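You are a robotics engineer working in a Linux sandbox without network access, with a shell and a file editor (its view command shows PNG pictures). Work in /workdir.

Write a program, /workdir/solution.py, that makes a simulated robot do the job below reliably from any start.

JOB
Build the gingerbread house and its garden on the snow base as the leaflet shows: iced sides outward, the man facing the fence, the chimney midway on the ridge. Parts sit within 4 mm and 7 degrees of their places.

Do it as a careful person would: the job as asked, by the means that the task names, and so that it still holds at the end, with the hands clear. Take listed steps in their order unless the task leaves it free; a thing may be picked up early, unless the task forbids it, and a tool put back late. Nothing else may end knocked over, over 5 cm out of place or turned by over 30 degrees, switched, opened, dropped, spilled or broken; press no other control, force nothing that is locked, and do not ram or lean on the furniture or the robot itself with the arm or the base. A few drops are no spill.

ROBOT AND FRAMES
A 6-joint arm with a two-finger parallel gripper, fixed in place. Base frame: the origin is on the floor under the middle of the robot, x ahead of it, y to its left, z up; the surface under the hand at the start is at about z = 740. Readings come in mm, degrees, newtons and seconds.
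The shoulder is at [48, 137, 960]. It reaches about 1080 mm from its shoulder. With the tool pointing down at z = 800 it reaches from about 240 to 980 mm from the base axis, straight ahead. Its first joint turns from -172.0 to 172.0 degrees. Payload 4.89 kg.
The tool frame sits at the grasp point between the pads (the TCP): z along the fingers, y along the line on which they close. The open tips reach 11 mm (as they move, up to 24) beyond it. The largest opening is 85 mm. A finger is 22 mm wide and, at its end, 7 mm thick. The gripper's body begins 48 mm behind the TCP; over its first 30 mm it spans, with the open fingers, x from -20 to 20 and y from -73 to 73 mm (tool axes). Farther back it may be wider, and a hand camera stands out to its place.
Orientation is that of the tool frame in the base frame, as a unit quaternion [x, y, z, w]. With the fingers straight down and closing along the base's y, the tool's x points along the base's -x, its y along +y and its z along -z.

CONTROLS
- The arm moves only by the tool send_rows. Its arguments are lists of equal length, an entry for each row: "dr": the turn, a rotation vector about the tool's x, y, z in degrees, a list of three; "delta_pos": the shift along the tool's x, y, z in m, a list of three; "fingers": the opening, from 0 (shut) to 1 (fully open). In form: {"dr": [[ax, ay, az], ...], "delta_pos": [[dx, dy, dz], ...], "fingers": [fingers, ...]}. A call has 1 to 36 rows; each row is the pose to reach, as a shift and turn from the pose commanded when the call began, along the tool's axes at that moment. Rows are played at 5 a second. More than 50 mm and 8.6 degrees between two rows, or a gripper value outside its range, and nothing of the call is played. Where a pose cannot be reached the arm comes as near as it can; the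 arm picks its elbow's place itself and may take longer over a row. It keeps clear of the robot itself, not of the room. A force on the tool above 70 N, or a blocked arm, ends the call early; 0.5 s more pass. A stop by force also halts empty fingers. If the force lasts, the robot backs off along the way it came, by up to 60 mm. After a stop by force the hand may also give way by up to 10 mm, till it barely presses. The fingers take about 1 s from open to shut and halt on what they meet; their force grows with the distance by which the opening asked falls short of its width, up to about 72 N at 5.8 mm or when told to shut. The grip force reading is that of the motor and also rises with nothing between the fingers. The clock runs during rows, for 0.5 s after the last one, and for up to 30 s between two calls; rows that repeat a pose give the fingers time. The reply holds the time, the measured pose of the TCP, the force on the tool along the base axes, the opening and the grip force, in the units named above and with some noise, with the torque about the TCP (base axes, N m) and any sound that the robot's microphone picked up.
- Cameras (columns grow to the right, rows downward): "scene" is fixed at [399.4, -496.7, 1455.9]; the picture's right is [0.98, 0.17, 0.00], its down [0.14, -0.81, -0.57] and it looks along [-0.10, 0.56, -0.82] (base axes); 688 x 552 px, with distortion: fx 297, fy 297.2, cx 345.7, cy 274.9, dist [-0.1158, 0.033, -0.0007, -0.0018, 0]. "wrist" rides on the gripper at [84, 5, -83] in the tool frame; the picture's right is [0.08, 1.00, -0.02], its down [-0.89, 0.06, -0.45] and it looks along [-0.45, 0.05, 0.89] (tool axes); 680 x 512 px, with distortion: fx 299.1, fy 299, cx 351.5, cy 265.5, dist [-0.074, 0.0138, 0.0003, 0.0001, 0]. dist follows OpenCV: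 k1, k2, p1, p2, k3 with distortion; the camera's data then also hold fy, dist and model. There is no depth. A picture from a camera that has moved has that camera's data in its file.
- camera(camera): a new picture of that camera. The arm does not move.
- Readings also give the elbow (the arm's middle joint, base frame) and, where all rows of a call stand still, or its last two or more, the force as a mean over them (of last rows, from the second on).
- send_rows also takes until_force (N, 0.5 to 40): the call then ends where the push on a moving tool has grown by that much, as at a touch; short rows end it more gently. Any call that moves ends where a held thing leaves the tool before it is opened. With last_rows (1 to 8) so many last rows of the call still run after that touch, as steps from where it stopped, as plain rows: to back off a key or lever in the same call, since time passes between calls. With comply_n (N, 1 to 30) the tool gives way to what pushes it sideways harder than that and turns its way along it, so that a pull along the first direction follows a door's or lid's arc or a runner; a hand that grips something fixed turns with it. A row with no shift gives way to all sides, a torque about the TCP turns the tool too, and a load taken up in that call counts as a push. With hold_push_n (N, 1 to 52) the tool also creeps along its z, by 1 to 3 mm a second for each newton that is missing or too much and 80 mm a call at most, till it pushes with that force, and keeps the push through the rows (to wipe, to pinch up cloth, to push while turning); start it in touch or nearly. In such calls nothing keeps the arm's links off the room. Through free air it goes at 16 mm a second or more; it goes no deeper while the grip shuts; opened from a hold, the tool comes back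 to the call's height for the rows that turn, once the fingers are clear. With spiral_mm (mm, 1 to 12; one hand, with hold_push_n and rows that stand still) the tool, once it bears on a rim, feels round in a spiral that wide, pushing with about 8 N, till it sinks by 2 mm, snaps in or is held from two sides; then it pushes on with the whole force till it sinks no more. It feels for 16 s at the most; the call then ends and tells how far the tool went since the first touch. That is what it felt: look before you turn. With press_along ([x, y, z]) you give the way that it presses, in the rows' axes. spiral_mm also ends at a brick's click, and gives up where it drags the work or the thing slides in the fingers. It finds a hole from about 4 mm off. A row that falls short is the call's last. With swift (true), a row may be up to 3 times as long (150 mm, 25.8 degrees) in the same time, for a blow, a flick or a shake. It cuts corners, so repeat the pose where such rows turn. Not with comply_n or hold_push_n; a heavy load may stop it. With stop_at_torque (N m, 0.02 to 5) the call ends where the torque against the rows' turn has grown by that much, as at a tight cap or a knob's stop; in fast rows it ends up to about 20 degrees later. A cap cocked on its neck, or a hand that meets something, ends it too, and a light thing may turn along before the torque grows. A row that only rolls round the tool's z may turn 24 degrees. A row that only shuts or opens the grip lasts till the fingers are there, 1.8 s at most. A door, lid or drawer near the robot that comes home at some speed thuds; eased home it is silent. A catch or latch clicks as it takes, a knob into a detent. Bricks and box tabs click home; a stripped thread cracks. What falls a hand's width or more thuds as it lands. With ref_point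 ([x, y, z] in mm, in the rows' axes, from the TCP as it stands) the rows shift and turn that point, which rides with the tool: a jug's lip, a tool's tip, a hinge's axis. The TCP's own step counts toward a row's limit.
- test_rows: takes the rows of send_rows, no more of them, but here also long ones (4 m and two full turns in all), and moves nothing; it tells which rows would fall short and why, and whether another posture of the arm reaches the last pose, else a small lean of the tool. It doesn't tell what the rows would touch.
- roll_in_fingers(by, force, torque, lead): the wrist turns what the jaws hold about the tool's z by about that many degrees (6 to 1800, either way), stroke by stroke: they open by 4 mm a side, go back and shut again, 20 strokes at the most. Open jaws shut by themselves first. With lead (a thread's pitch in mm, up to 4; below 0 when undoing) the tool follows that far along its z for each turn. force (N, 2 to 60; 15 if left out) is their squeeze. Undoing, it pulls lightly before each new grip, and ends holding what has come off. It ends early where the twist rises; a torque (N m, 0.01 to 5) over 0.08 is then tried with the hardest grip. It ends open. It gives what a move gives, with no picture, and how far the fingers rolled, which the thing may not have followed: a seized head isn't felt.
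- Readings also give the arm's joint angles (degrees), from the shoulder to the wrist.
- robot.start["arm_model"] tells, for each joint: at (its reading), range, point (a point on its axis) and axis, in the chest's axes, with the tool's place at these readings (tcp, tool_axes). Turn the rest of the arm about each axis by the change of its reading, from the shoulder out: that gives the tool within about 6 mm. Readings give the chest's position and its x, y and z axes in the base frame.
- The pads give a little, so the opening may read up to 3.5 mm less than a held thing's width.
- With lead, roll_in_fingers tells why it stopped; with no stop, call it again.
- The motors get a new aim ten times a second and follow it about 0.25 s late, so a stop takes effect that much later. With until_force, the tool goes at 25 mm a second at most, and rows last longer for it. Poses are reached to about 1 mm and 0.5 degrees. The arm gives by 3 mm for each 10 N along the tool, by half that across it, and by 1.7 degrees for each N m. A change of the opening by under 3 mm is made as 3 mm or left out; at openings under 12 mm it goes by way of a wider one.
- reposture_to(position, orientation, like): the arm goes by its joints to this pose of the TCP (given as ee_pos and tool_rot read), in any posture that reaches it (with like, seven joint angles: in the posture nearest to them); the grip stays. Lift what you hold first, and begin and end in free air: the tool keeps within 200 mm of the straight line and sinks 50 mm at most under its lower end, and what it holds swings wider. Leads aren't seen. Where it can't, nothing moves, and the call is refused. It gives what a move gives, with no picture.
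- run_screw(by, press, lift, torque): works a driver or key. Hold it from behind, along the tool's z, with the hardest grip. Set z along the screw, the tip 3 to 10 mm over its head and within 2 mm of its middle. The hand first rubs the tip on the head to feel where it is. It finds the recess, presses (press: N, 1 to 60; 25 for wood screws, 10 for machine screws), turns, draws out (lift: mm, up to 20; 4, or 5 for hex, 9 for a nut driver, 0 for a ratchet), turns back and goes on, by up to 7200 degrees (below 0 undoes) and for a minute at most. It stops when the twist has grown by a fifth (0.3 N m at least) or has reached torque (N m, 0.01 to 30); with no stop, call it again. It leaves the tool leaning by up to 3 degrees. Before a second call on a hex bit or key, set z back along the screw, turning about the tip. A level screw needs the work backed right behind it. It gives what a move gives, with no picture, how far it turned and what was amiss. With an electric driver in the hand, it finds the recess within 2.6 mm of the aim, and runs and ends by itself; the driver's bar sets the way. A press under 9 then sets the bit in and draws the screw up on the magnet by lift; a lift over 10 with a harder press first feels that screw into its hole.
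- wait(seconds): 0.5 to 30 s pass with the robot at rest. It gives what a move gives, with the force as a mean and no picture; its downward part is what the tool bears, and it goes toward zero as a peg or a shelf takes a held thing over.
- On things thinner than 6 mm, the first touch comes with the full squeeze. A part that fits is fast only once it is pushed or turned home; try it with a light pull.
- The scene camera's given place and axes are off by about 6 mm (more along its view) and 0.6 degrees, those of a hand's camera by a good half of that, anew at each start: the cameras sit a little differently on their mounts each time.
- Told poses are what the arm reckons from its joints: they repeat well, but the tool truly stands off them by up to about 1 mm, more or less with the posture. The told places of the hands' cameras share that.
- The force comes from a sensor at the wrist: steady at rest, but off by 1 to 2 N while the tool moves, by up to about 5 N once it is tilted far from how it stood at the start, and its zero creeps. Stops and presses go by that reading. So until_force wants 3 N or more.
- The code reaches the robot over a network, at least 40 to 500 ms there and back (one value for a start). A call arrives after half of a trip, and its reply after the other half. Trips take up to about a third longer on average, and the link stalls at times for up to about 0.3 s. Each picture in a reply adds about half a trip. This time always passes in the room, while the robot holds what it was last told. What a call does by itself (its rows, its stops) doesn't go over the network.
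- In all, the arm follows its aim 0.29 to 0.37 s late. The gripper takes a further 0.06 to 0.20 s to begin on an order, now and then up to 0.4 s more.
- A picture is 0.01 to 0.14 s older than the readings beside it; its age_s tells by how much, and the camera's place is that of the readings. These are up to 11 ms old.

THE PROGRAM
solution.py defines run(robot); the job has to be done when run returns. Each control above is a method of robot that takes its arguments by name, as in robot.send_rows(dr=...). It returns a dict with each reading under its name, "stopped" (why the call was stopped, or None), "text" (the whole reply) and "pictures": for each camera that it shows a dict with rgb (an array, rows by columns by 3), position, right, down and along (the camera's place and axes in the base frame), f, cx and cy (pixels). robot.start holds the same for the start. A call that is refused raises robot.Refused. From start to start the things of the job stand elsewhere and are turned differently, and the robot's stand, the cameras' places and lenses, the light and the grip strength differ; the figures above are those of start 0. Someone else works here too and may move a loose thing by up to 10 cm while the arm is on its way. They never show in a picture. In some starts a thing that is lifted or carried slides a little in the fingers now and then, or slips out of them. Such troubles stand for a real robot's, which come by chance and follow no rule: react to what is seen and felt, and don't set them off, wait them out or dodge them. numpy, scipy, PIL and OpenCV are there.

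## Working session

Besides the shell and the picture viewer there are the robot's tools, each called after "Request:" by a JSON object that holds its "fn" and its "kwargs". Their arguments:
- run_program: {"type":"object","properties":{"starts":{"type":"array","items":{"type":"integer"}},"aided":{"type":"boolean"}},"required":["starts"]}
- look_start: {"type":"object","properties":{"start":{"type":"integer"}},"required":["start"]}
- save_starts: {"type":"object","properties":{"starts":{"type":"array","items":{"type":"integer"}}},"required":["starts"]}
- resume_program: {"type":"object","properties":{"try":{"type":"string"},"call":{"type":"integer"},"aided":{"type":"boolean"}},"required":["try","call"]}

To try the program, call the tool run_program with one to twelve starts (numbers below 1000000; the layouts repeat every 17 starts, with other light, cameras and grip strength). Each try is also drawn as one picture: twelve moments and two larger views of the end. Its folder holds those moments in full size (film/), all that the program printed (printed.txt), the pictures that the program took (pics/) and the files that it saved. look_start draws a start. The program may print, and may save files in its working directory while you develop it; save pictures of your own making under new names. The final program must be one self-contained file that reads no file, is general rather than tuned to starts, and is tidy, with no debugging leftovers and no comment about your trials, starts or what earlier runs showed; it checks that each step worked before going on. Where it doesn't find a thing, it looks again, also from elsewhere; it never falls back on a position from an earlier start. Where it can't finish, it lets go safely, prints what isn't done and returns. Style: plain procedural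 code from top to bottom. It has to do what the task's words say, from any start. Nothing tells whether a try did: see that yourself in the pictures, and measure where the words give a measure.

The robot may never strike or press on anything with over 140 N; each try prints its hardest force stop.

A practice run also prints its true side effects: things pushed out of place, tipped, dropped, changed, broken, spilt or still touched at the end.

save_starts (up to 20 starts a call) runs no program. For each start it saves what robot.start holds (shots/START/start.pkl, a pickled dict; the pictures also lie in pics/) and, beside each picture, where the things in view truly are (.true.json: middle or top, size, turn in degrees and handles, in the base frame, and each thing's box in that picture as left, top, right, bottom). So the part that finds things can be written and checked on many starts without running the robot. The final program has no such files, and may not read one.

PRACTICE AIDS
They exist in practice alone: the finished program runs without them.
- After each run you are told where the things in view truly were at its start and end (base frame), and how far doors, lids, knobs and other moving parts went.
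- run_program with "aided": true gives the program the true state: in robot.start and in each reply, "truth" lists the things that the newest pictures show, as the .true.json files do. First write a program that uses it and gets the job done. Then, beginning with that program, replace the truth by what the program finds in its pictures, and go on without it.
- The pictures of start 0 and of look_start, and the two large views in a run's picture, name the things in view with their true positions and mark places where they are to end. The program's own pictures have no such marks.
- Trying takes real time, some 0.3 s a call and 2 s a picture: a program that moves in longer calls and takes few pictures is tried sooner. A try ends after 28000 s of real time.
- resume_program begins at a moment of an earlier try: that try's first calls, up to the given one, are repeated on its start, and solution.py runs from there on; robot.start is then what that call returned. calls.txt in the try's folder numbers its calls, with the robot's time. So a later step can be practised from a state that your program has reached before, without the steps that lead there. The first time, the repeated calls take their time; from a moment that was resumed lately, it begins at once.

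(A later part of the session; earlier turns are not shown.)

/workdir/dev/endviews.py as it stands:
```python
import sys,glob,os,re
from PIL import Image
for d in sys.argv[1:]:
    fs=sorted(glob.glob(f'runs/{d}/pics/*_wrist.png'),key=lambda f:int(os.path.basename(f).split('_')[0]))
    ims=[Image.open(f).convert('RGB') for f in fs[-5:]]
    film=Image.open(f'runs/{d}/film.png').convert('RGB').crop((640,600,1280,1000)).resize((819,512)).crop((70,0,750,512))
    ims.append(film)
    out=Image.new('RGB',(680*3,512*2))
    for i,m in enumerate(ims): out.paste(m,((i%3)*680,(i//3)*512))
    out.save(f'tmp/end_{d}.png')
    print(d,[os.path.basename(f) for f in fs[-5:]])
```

View /workdir/tmp/end_045_start288.png

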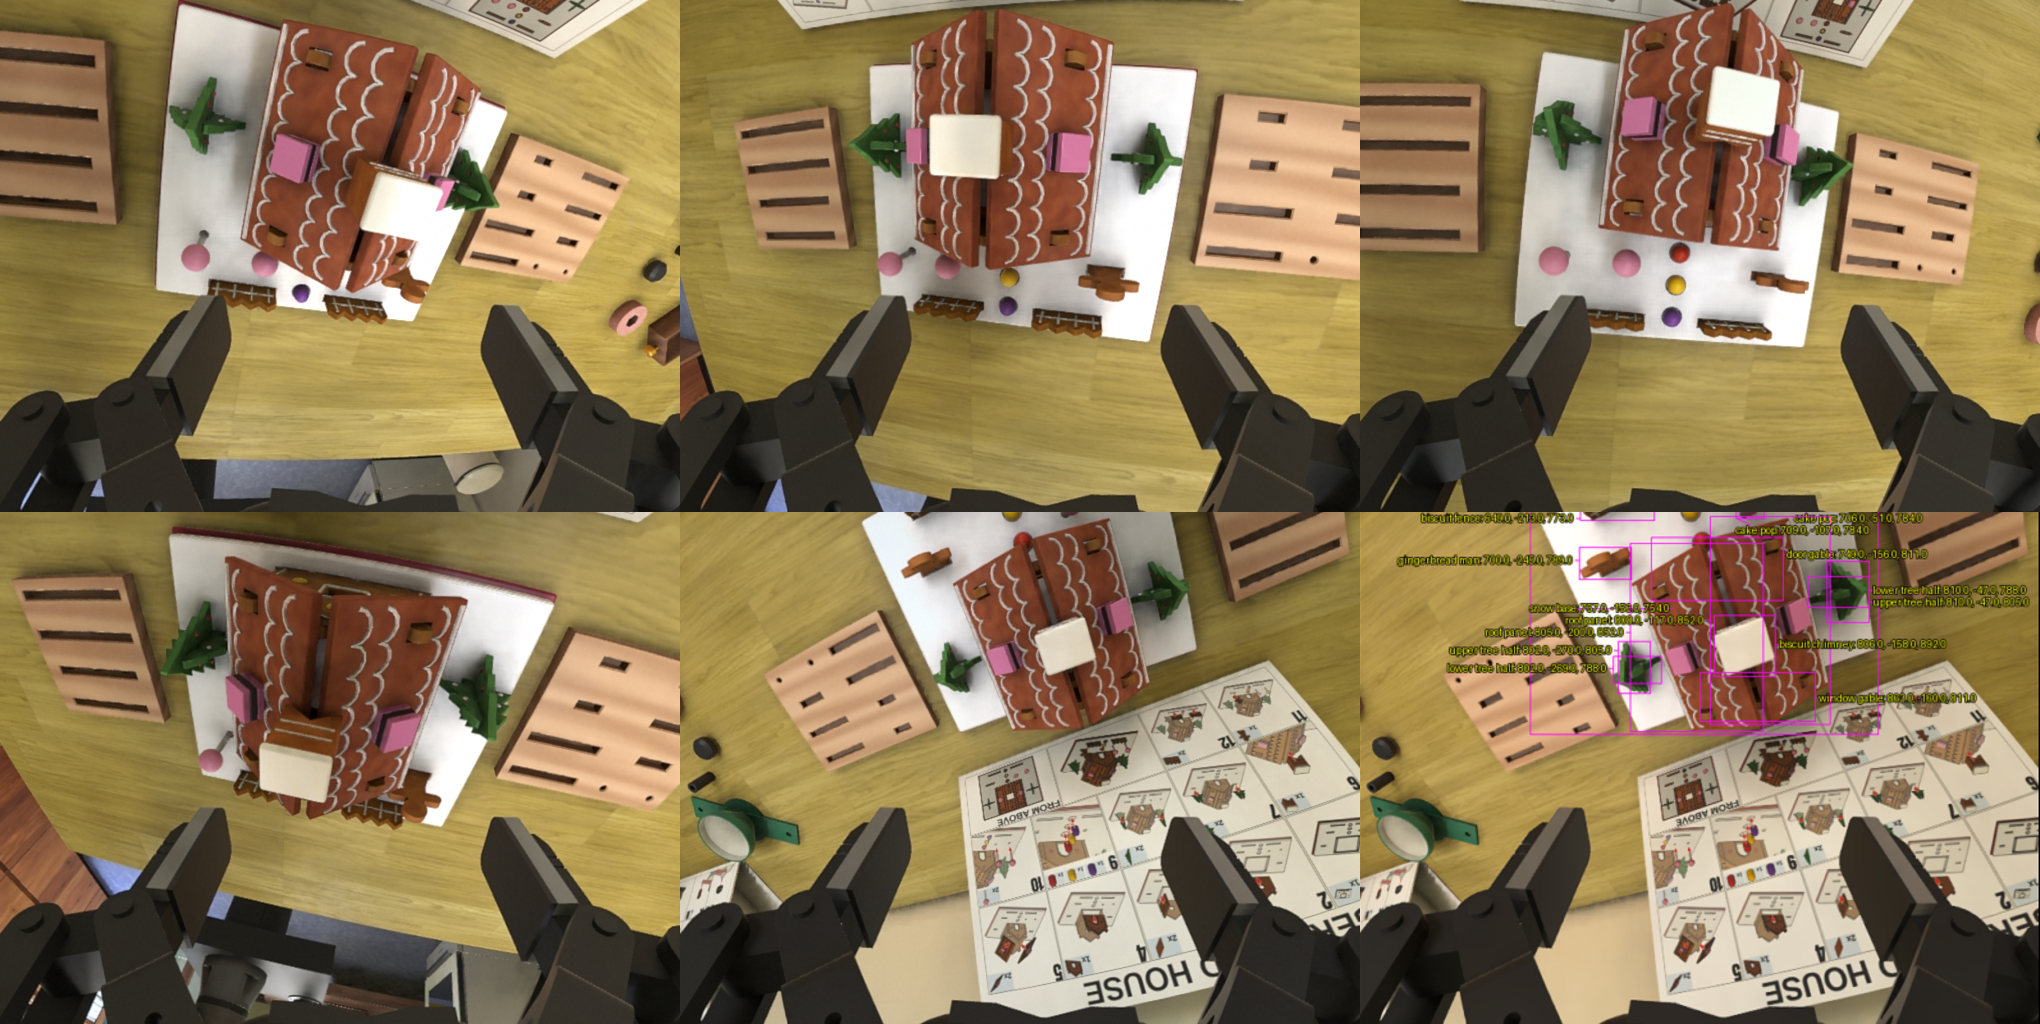

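View /workdir/tmp/end_045_start289.png

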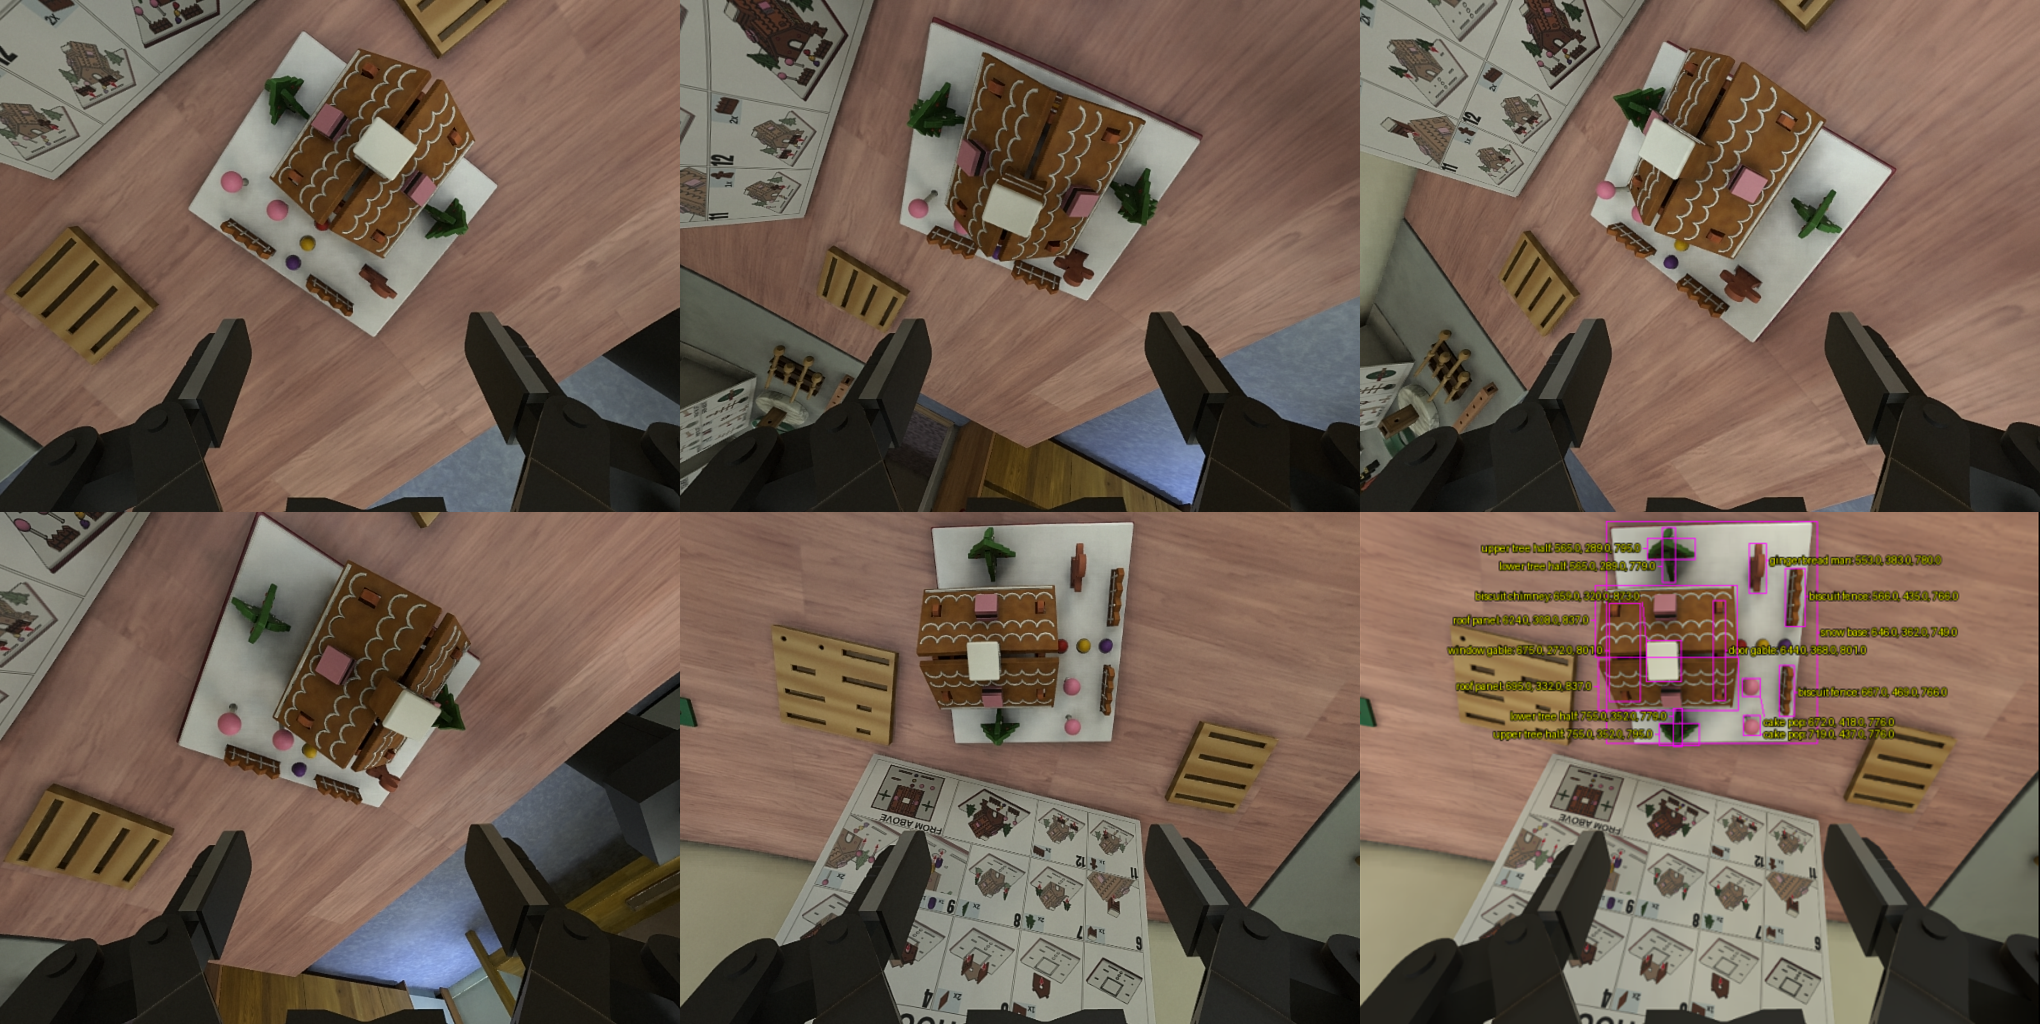

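View /workdir/tmp/end_045_start290.png

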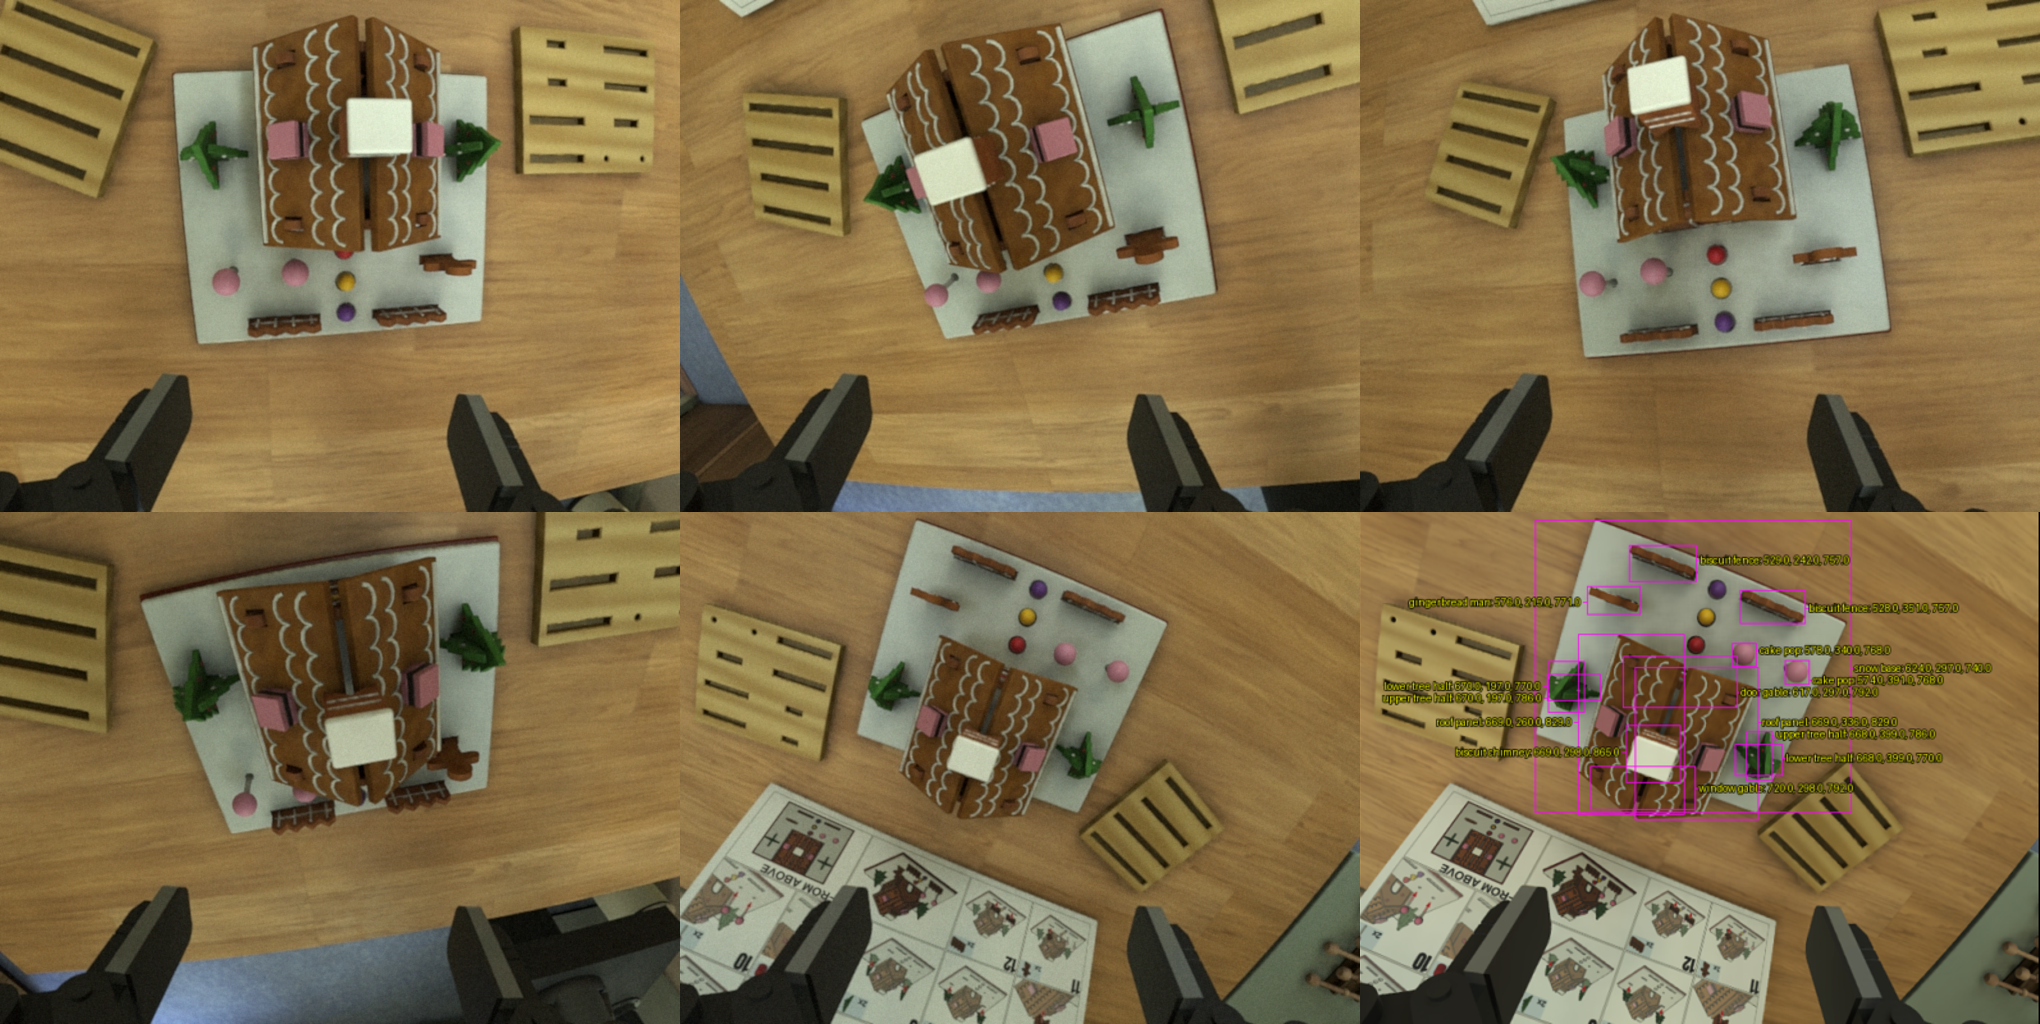

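View /workdir/tmp/end_045_start291.png

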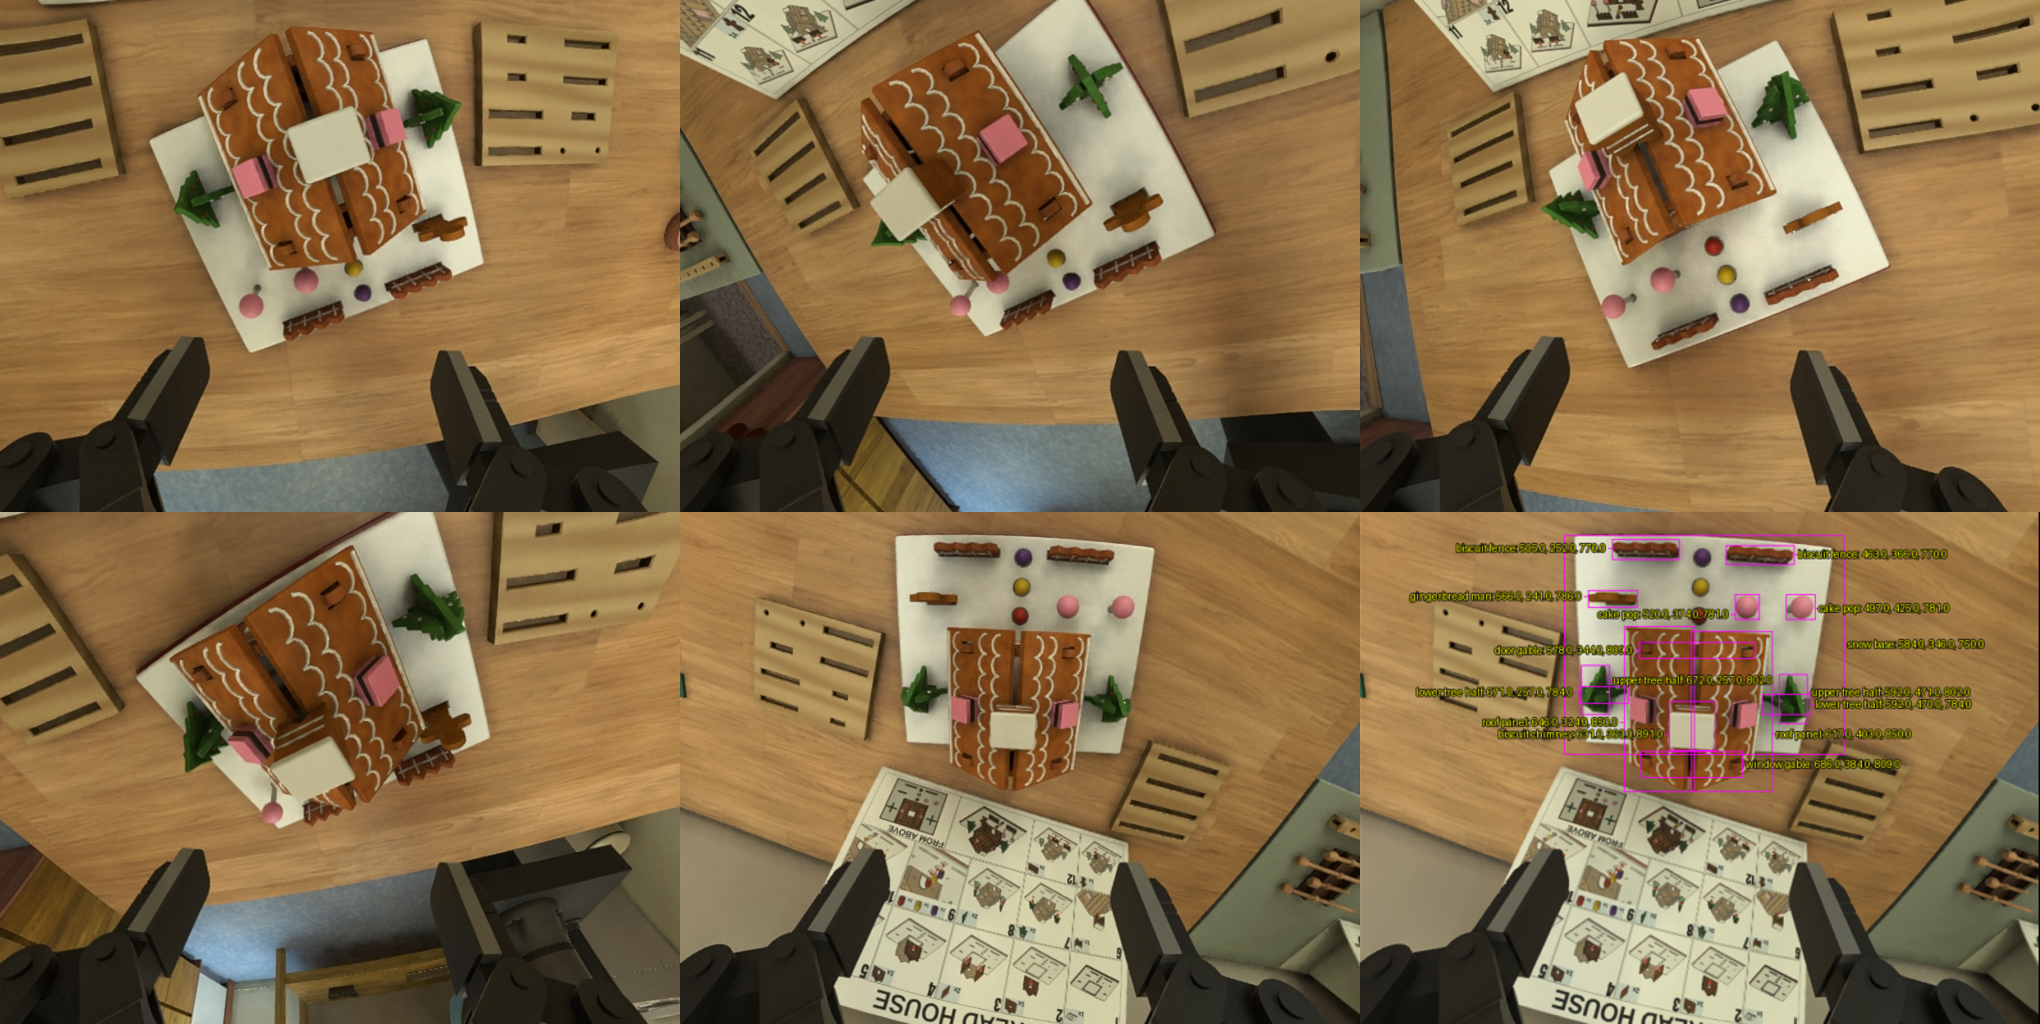

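View /workdir/tmp/end_045_start292.png

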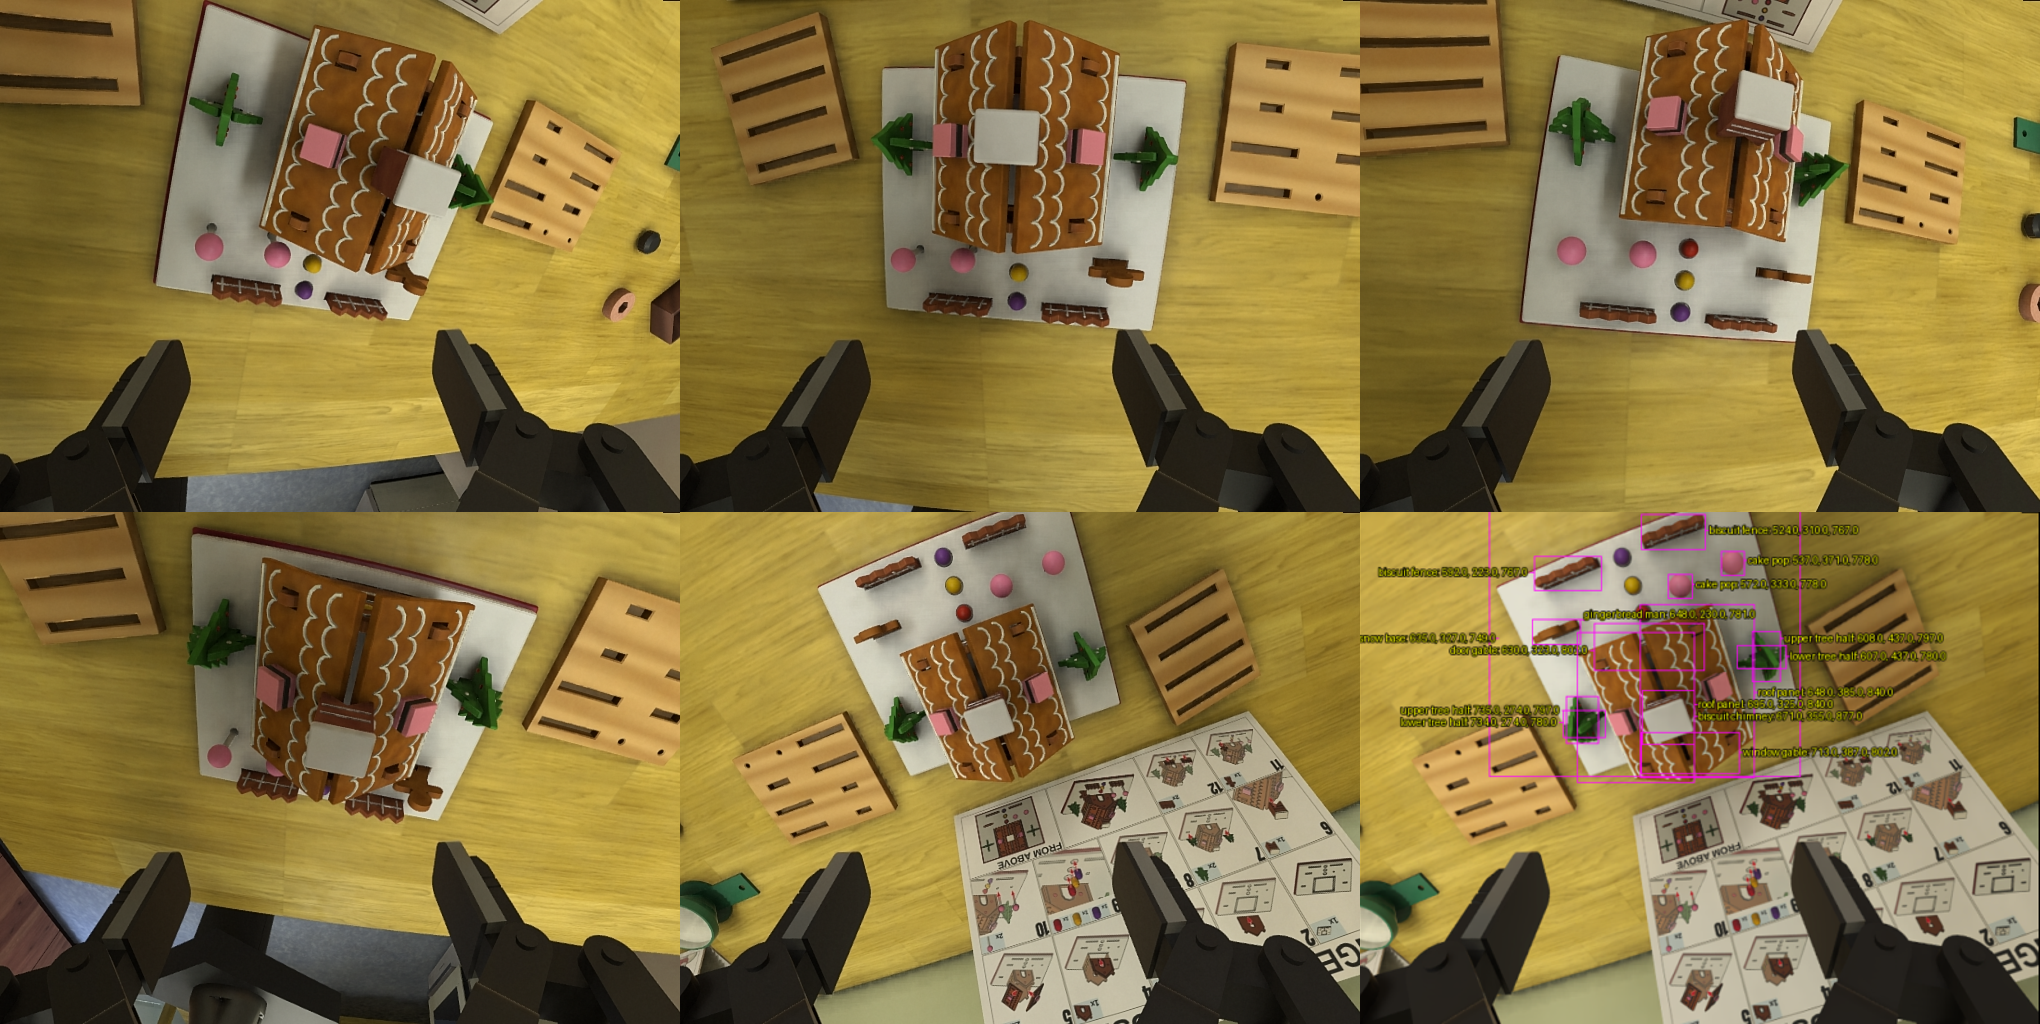

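View /workdir/tmp/end_045_start293.png

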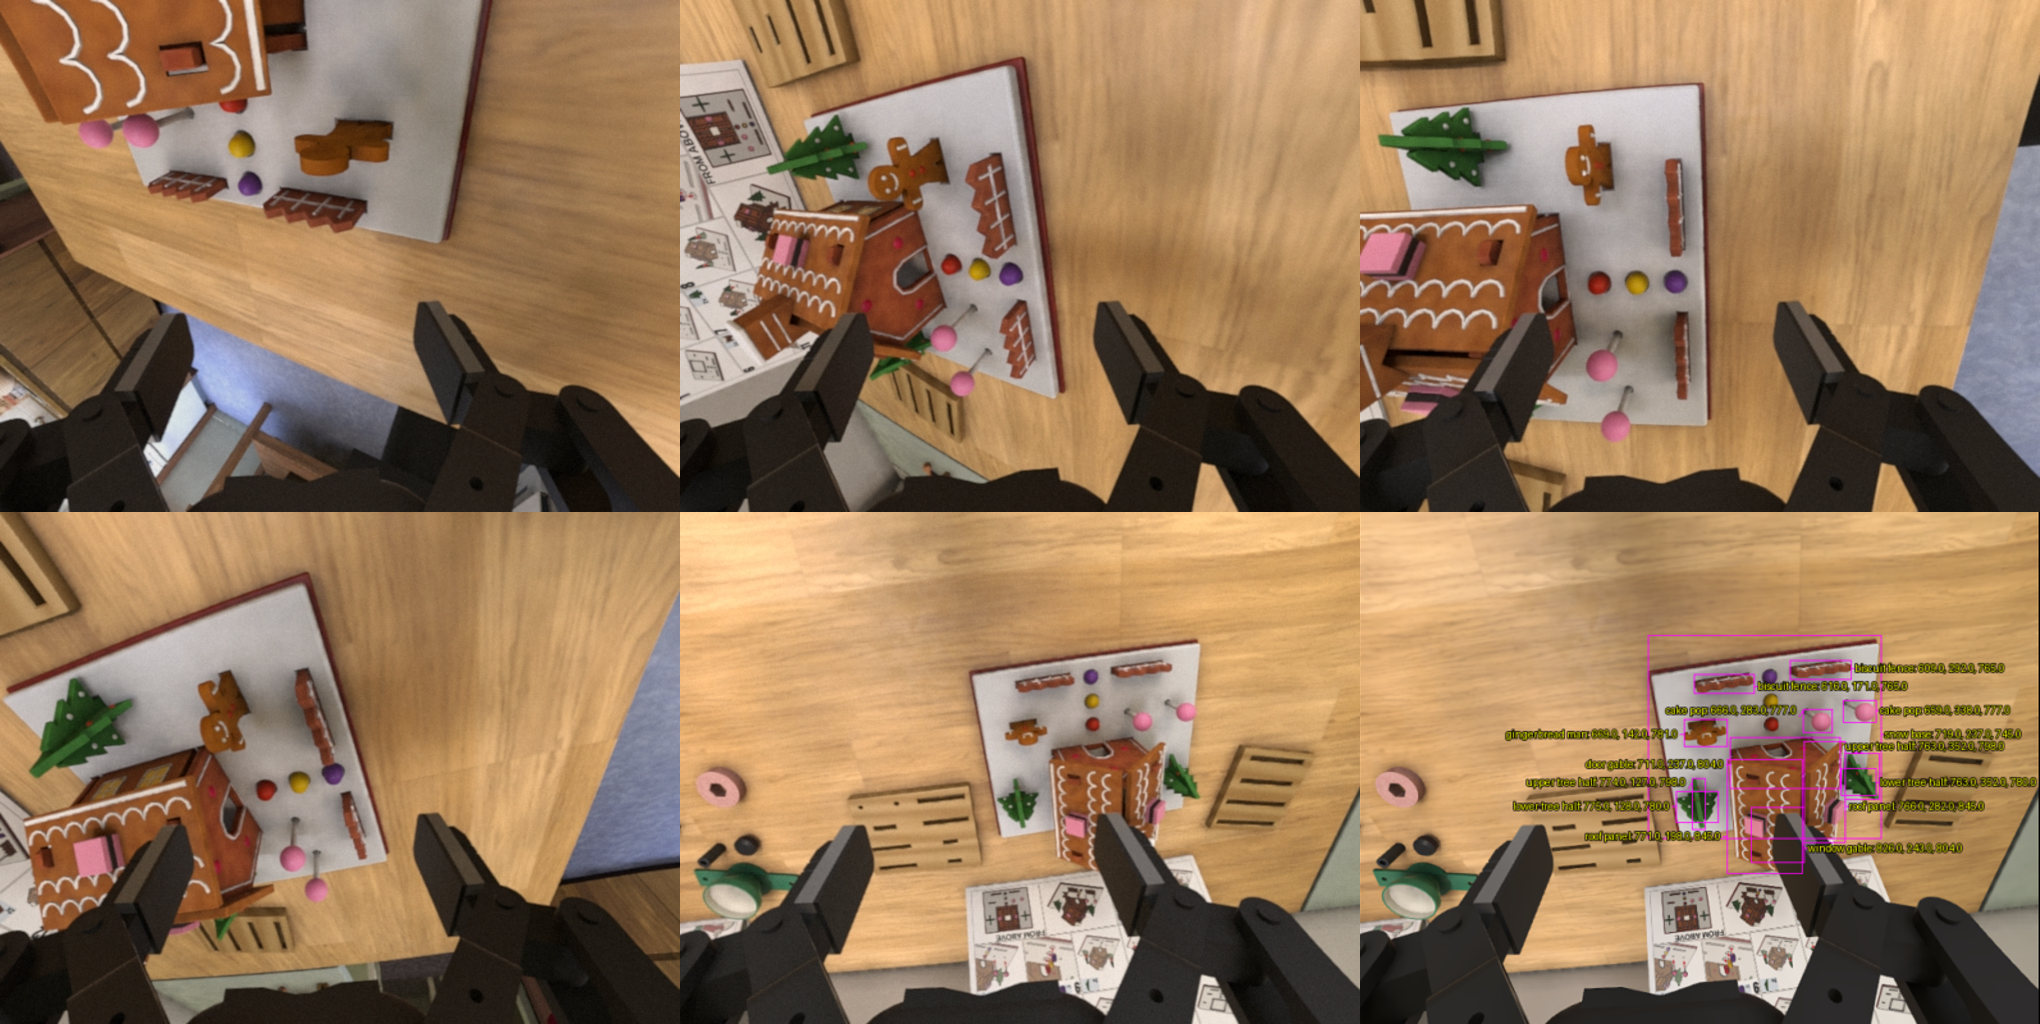

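View /workdir/tmp/end_045_start294.png

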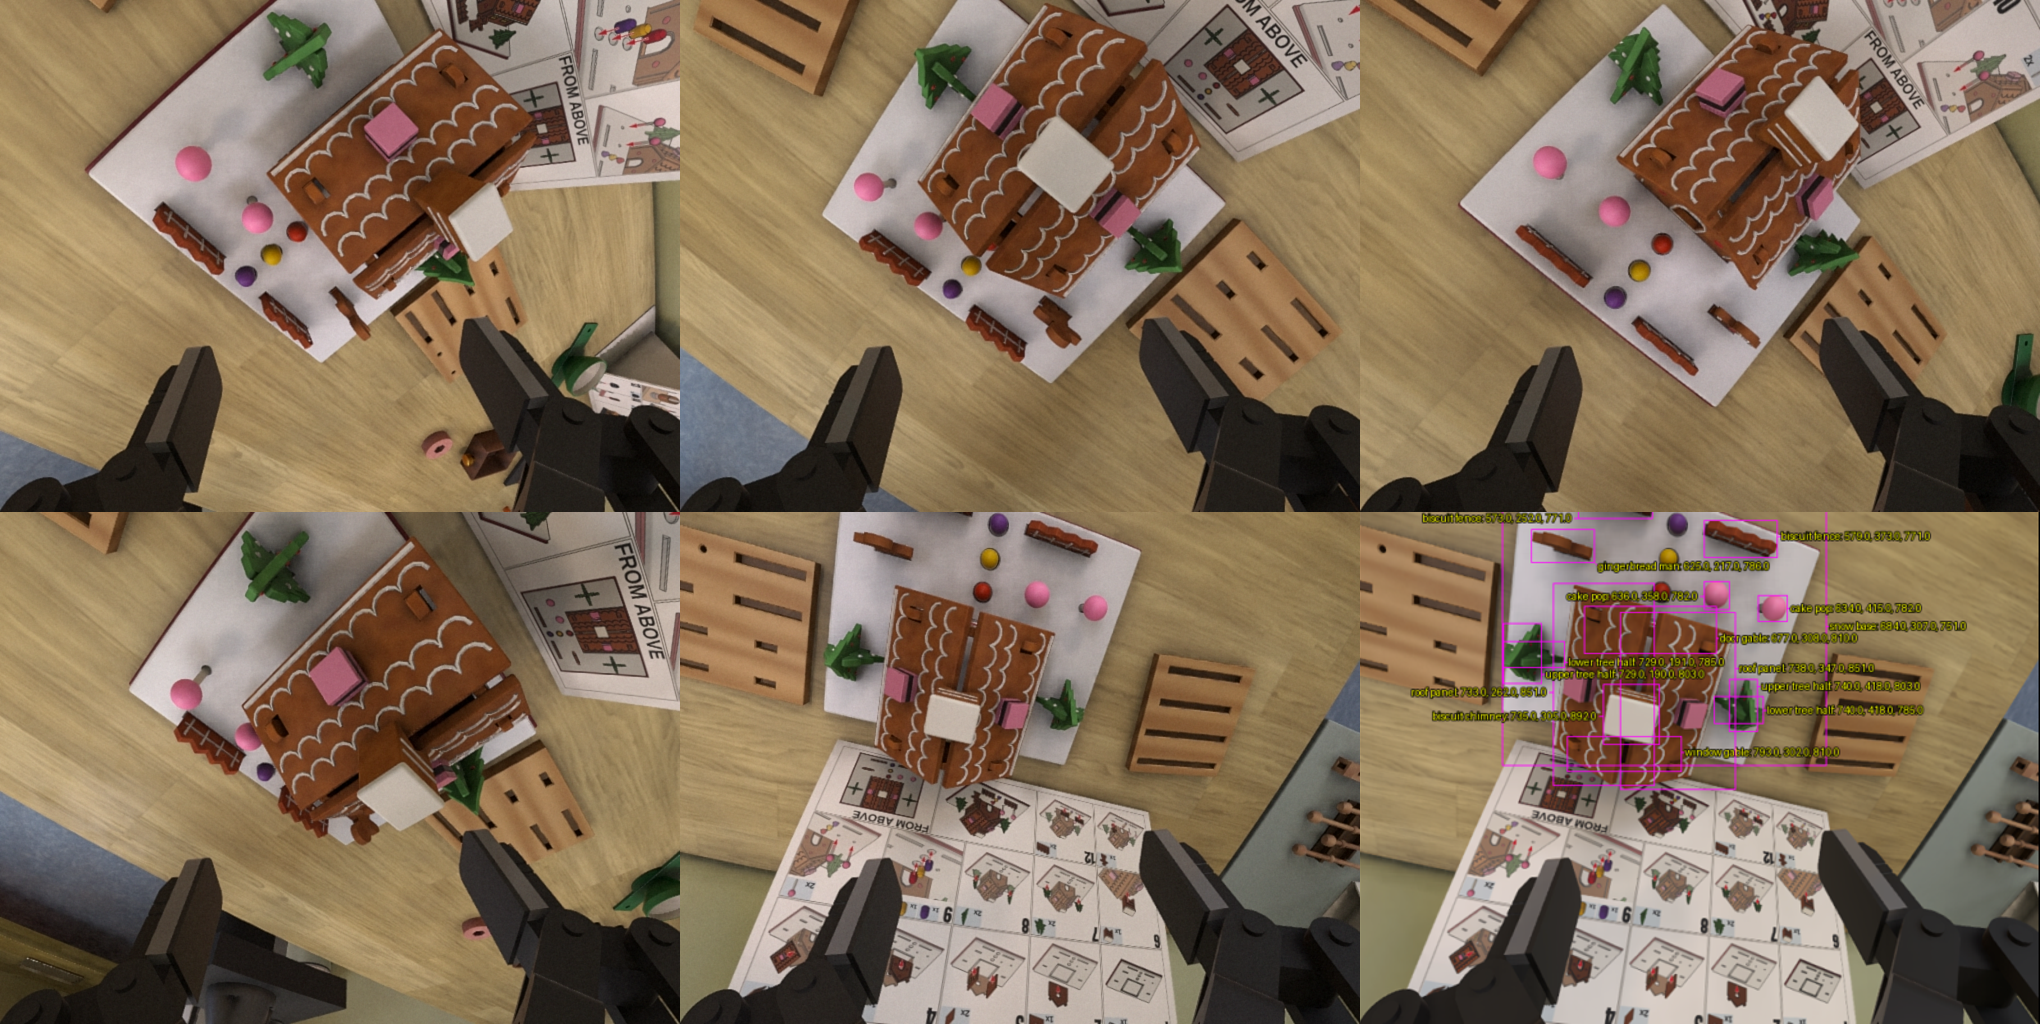

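View /workdir/tmp/end_045_start295.png

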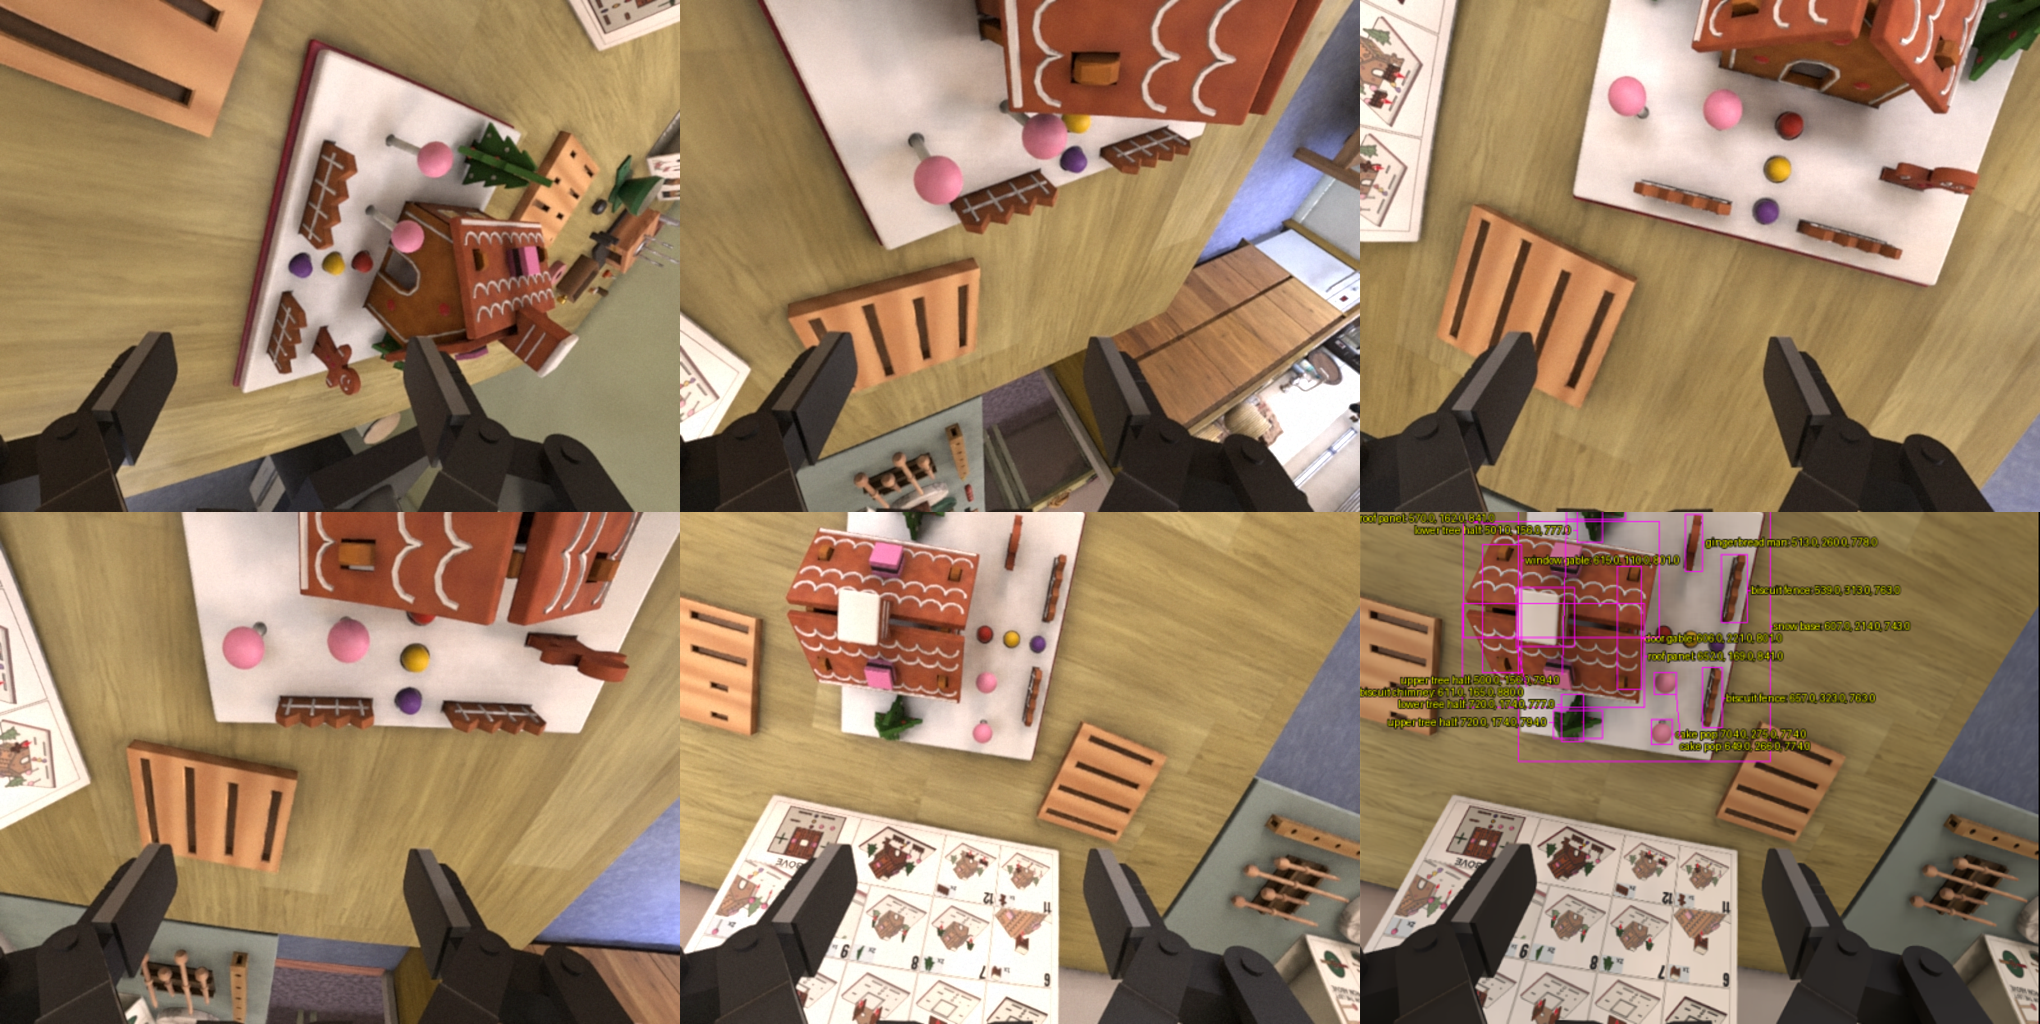

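```bash
cd /workdir && cat > dev/t60.py <<'EOF'
import numpy as np
N=dict(door=(0,-7),win=(0,103),base=(0,0),chim=(0,48),man=(88,-52),f1=(58,-102),f2=(-58,-102),p1=(-46,-48),p2=(-100,-52),t1=(108,48),t2=(-108,48),r1=(40,48),r2=(-40,48))
D={286:dict(base=(641,232),door=(634,233),win=(735,222),chim=(686,227),man=(584,156),f1=(541,188),f2=(552,296),p1=(600,280),p2=(602,330),t1=(675,128),t2=(695,327),r1=(680,191),r2=(688,265)),
287:dict(base=(729,337),door=(722,335),win=(833,367),chim=(777,350),man=(701,232),f1=(641,249),f2=(608,367),p1=(666,370),p2=(646,424),t1=(809,241),t2=(747,461),r1=(789,309),r2=(767,392)),
288:dict(base=(757,-156),door=(749,-156),win=(863,-160),chim=(806,-158),man=(700,-245),f1=(649,-213),p1=(709,-107),p2=(706,-51),t1=(802,-269),t2=(810,-47),r1=(805,-200),r2=(808,-117)),
289:dict(base=(646,362),door=(644,368),win=(675,272),chim=(659,320),man=(553,383),f1=(566,435),f2=(667,469),p1=(672,418),p2=(719,437),t1=(565,289),t2=(755,352),r1=(624,308),r2=(695,332)),
290:dict(base=(624,297),door=(617,297),win=(720,298),chim=(669,298),man=(576,215),f1=(529,242),f2=(528,351),p1=(578,340),p2=(574,391),t1=(670,197),t2=(668,399),r1=(669,260),r2=(669,336)),
291:dict(base=(584,346),door=(578,344),win=(686,384),chim=(631,363),man=(566,241),f1=(505,252),f2=(463,366),p1=(520,374),p2=(497,425),t1=(671,257),t2=(592,470),r1=(646,324),r2=(617,403)),
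292:dict(base=(635,327),door=(630,323),win=(713,387),chim=(671,355),man=(648,230),f1=(592,223),f2=(524,310),p1=(572,333),p2=(537,371),t1=(734,274),t2=(607,437),r1=(695,325),r2=(648,385)),
293:dict(base=(719,237),door=(711,237),win=(826,243),man=(669,142),f1=(616,171),f2=(609,292),p1=(666,283),p2=(659,338),t1=(775,128),t2=(763,352),r1=(771,198),r2=(766,282)),
294:dict(base=(684,307),door=(677,308),win=(793,302),chim=(735,305),man=(625,217),f1=(573,252),f2=(579,373),p1=(636,358),p2=(634,415),t1=(729,191),t2=(740,418),r1=(733,262),r2=(738,347)),
295:dict(base=(607,214),door=(606,221),win=(615,110),chim=(611,165),man=(513,260),f1=(539,313),f2=(657,323),p1=(649,266),p2=(704,275),t1=(501,156),t2=(720,174),r1=(570,162),r2=(652,169))}
for s,d in D.items():
    ref=[k for k in d if k in('base','door','win','t1','t2','f1','f2')]
    A=np.array([[complex(*N[k]),1] for k in ref]); b=np.array([complex(*d[k]) for k in ref])
    c=np.linalg.lstsq(A,b,rcond=None)[0]
    print(s,'scale %.3f'%abs(c[0]),' '.join(f'{k}:{abs(c[0]*complex(*N[k])+c[1]-complex(*d[k])):.1f}' for k in d))
EOF
python3 dev/t60.py; head -3 runs/045_start287/calls.txt; grep -n "def closings" -B2 -A95 solution.py
```

```text
286 scale 0.927 base:0.4 door:0.2 win:0.6 chim:1.3 man:0.2 f1:0.4 f2:0.7 p1:1.1 p2:0.7 t1:0.5 t2:0.2 r1:1.1 r2:0.9
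287 scale 1.059 base:0.3 door:0.4 win:0.7 chim:1.2 man:0.6 f1:0.5 f2:0.2 p1:0.7 p2:1.1 t1:0.4 t2:0.3 r1:1.2 r2:0.9
288 scale 1.032 base:0.6 door:0.3 win:0.2 chim:0.1 man:0.3 f1:0.6 p1:0.4 p2:0.6 t1:0.5 t2:0.4 r1:0.8 r2:0.6
289 scale 0.924 base:0.4 door:0.5 win:0.7 chim:0.8 man:0.8 f1:0.5 f2:0.5 p1:0.5 p2:0.4 t1:0.1 t2:0.7 r1:1.0 r2:0.2
290 scale 0.936 base:0.3 door:0.4 win:0.3 chim:0.3 man:0.5 f1:0.1 f2:0.3 p1:0.6 p2:0.7 t1:0.4 t2:0.3 r1:0.3 r2:1.0
291 scale 1.050 base:0.4 door:0.6 win:0.3 chim:1.0 man:0.8 f1:0.2 f2:0.2 p1:0.3 p2:0.8 t1:0.4 t2:0.3 r1:0.4 r2:0.1
292 scale 0.956 base:0.2 door:0.5 win:0.7 chim:0.1 man:0.5 f1:0.2 f2:0.5 p1:0.5 p2:0.6 t1:0.7 t2:0.6 r1:0.4 r2:0.6
293 scale 1.042 base:0.3 door:0.5 win:0.1 man:1.0 f1:0.2 f2:0.4 p1:0.7 p2:0.4 t1:0.5 t2:0.5 r1:0.3 r2:0.6
294 scale 1.055 base:0.2 door:0.6 win:0.5 chim:0.5 man:0.4 f1:0.8 f2:0.7 p1:0.3 p2:0.4 t1:0.1 t2:0.5 r1:0.8 r2:1.4
295 scale 1.019 base:0.4 door:0.2 win:0.5 chim:0.6 man:0.4 f1:0.2 f2:0.4 p1:0.8 p2:0.3 t1:0.4 t2:0.5 r1:0.1 r2:0.8
1 0.3 s camera
2 0.9 s camera
3 7.1 s send_rows
```

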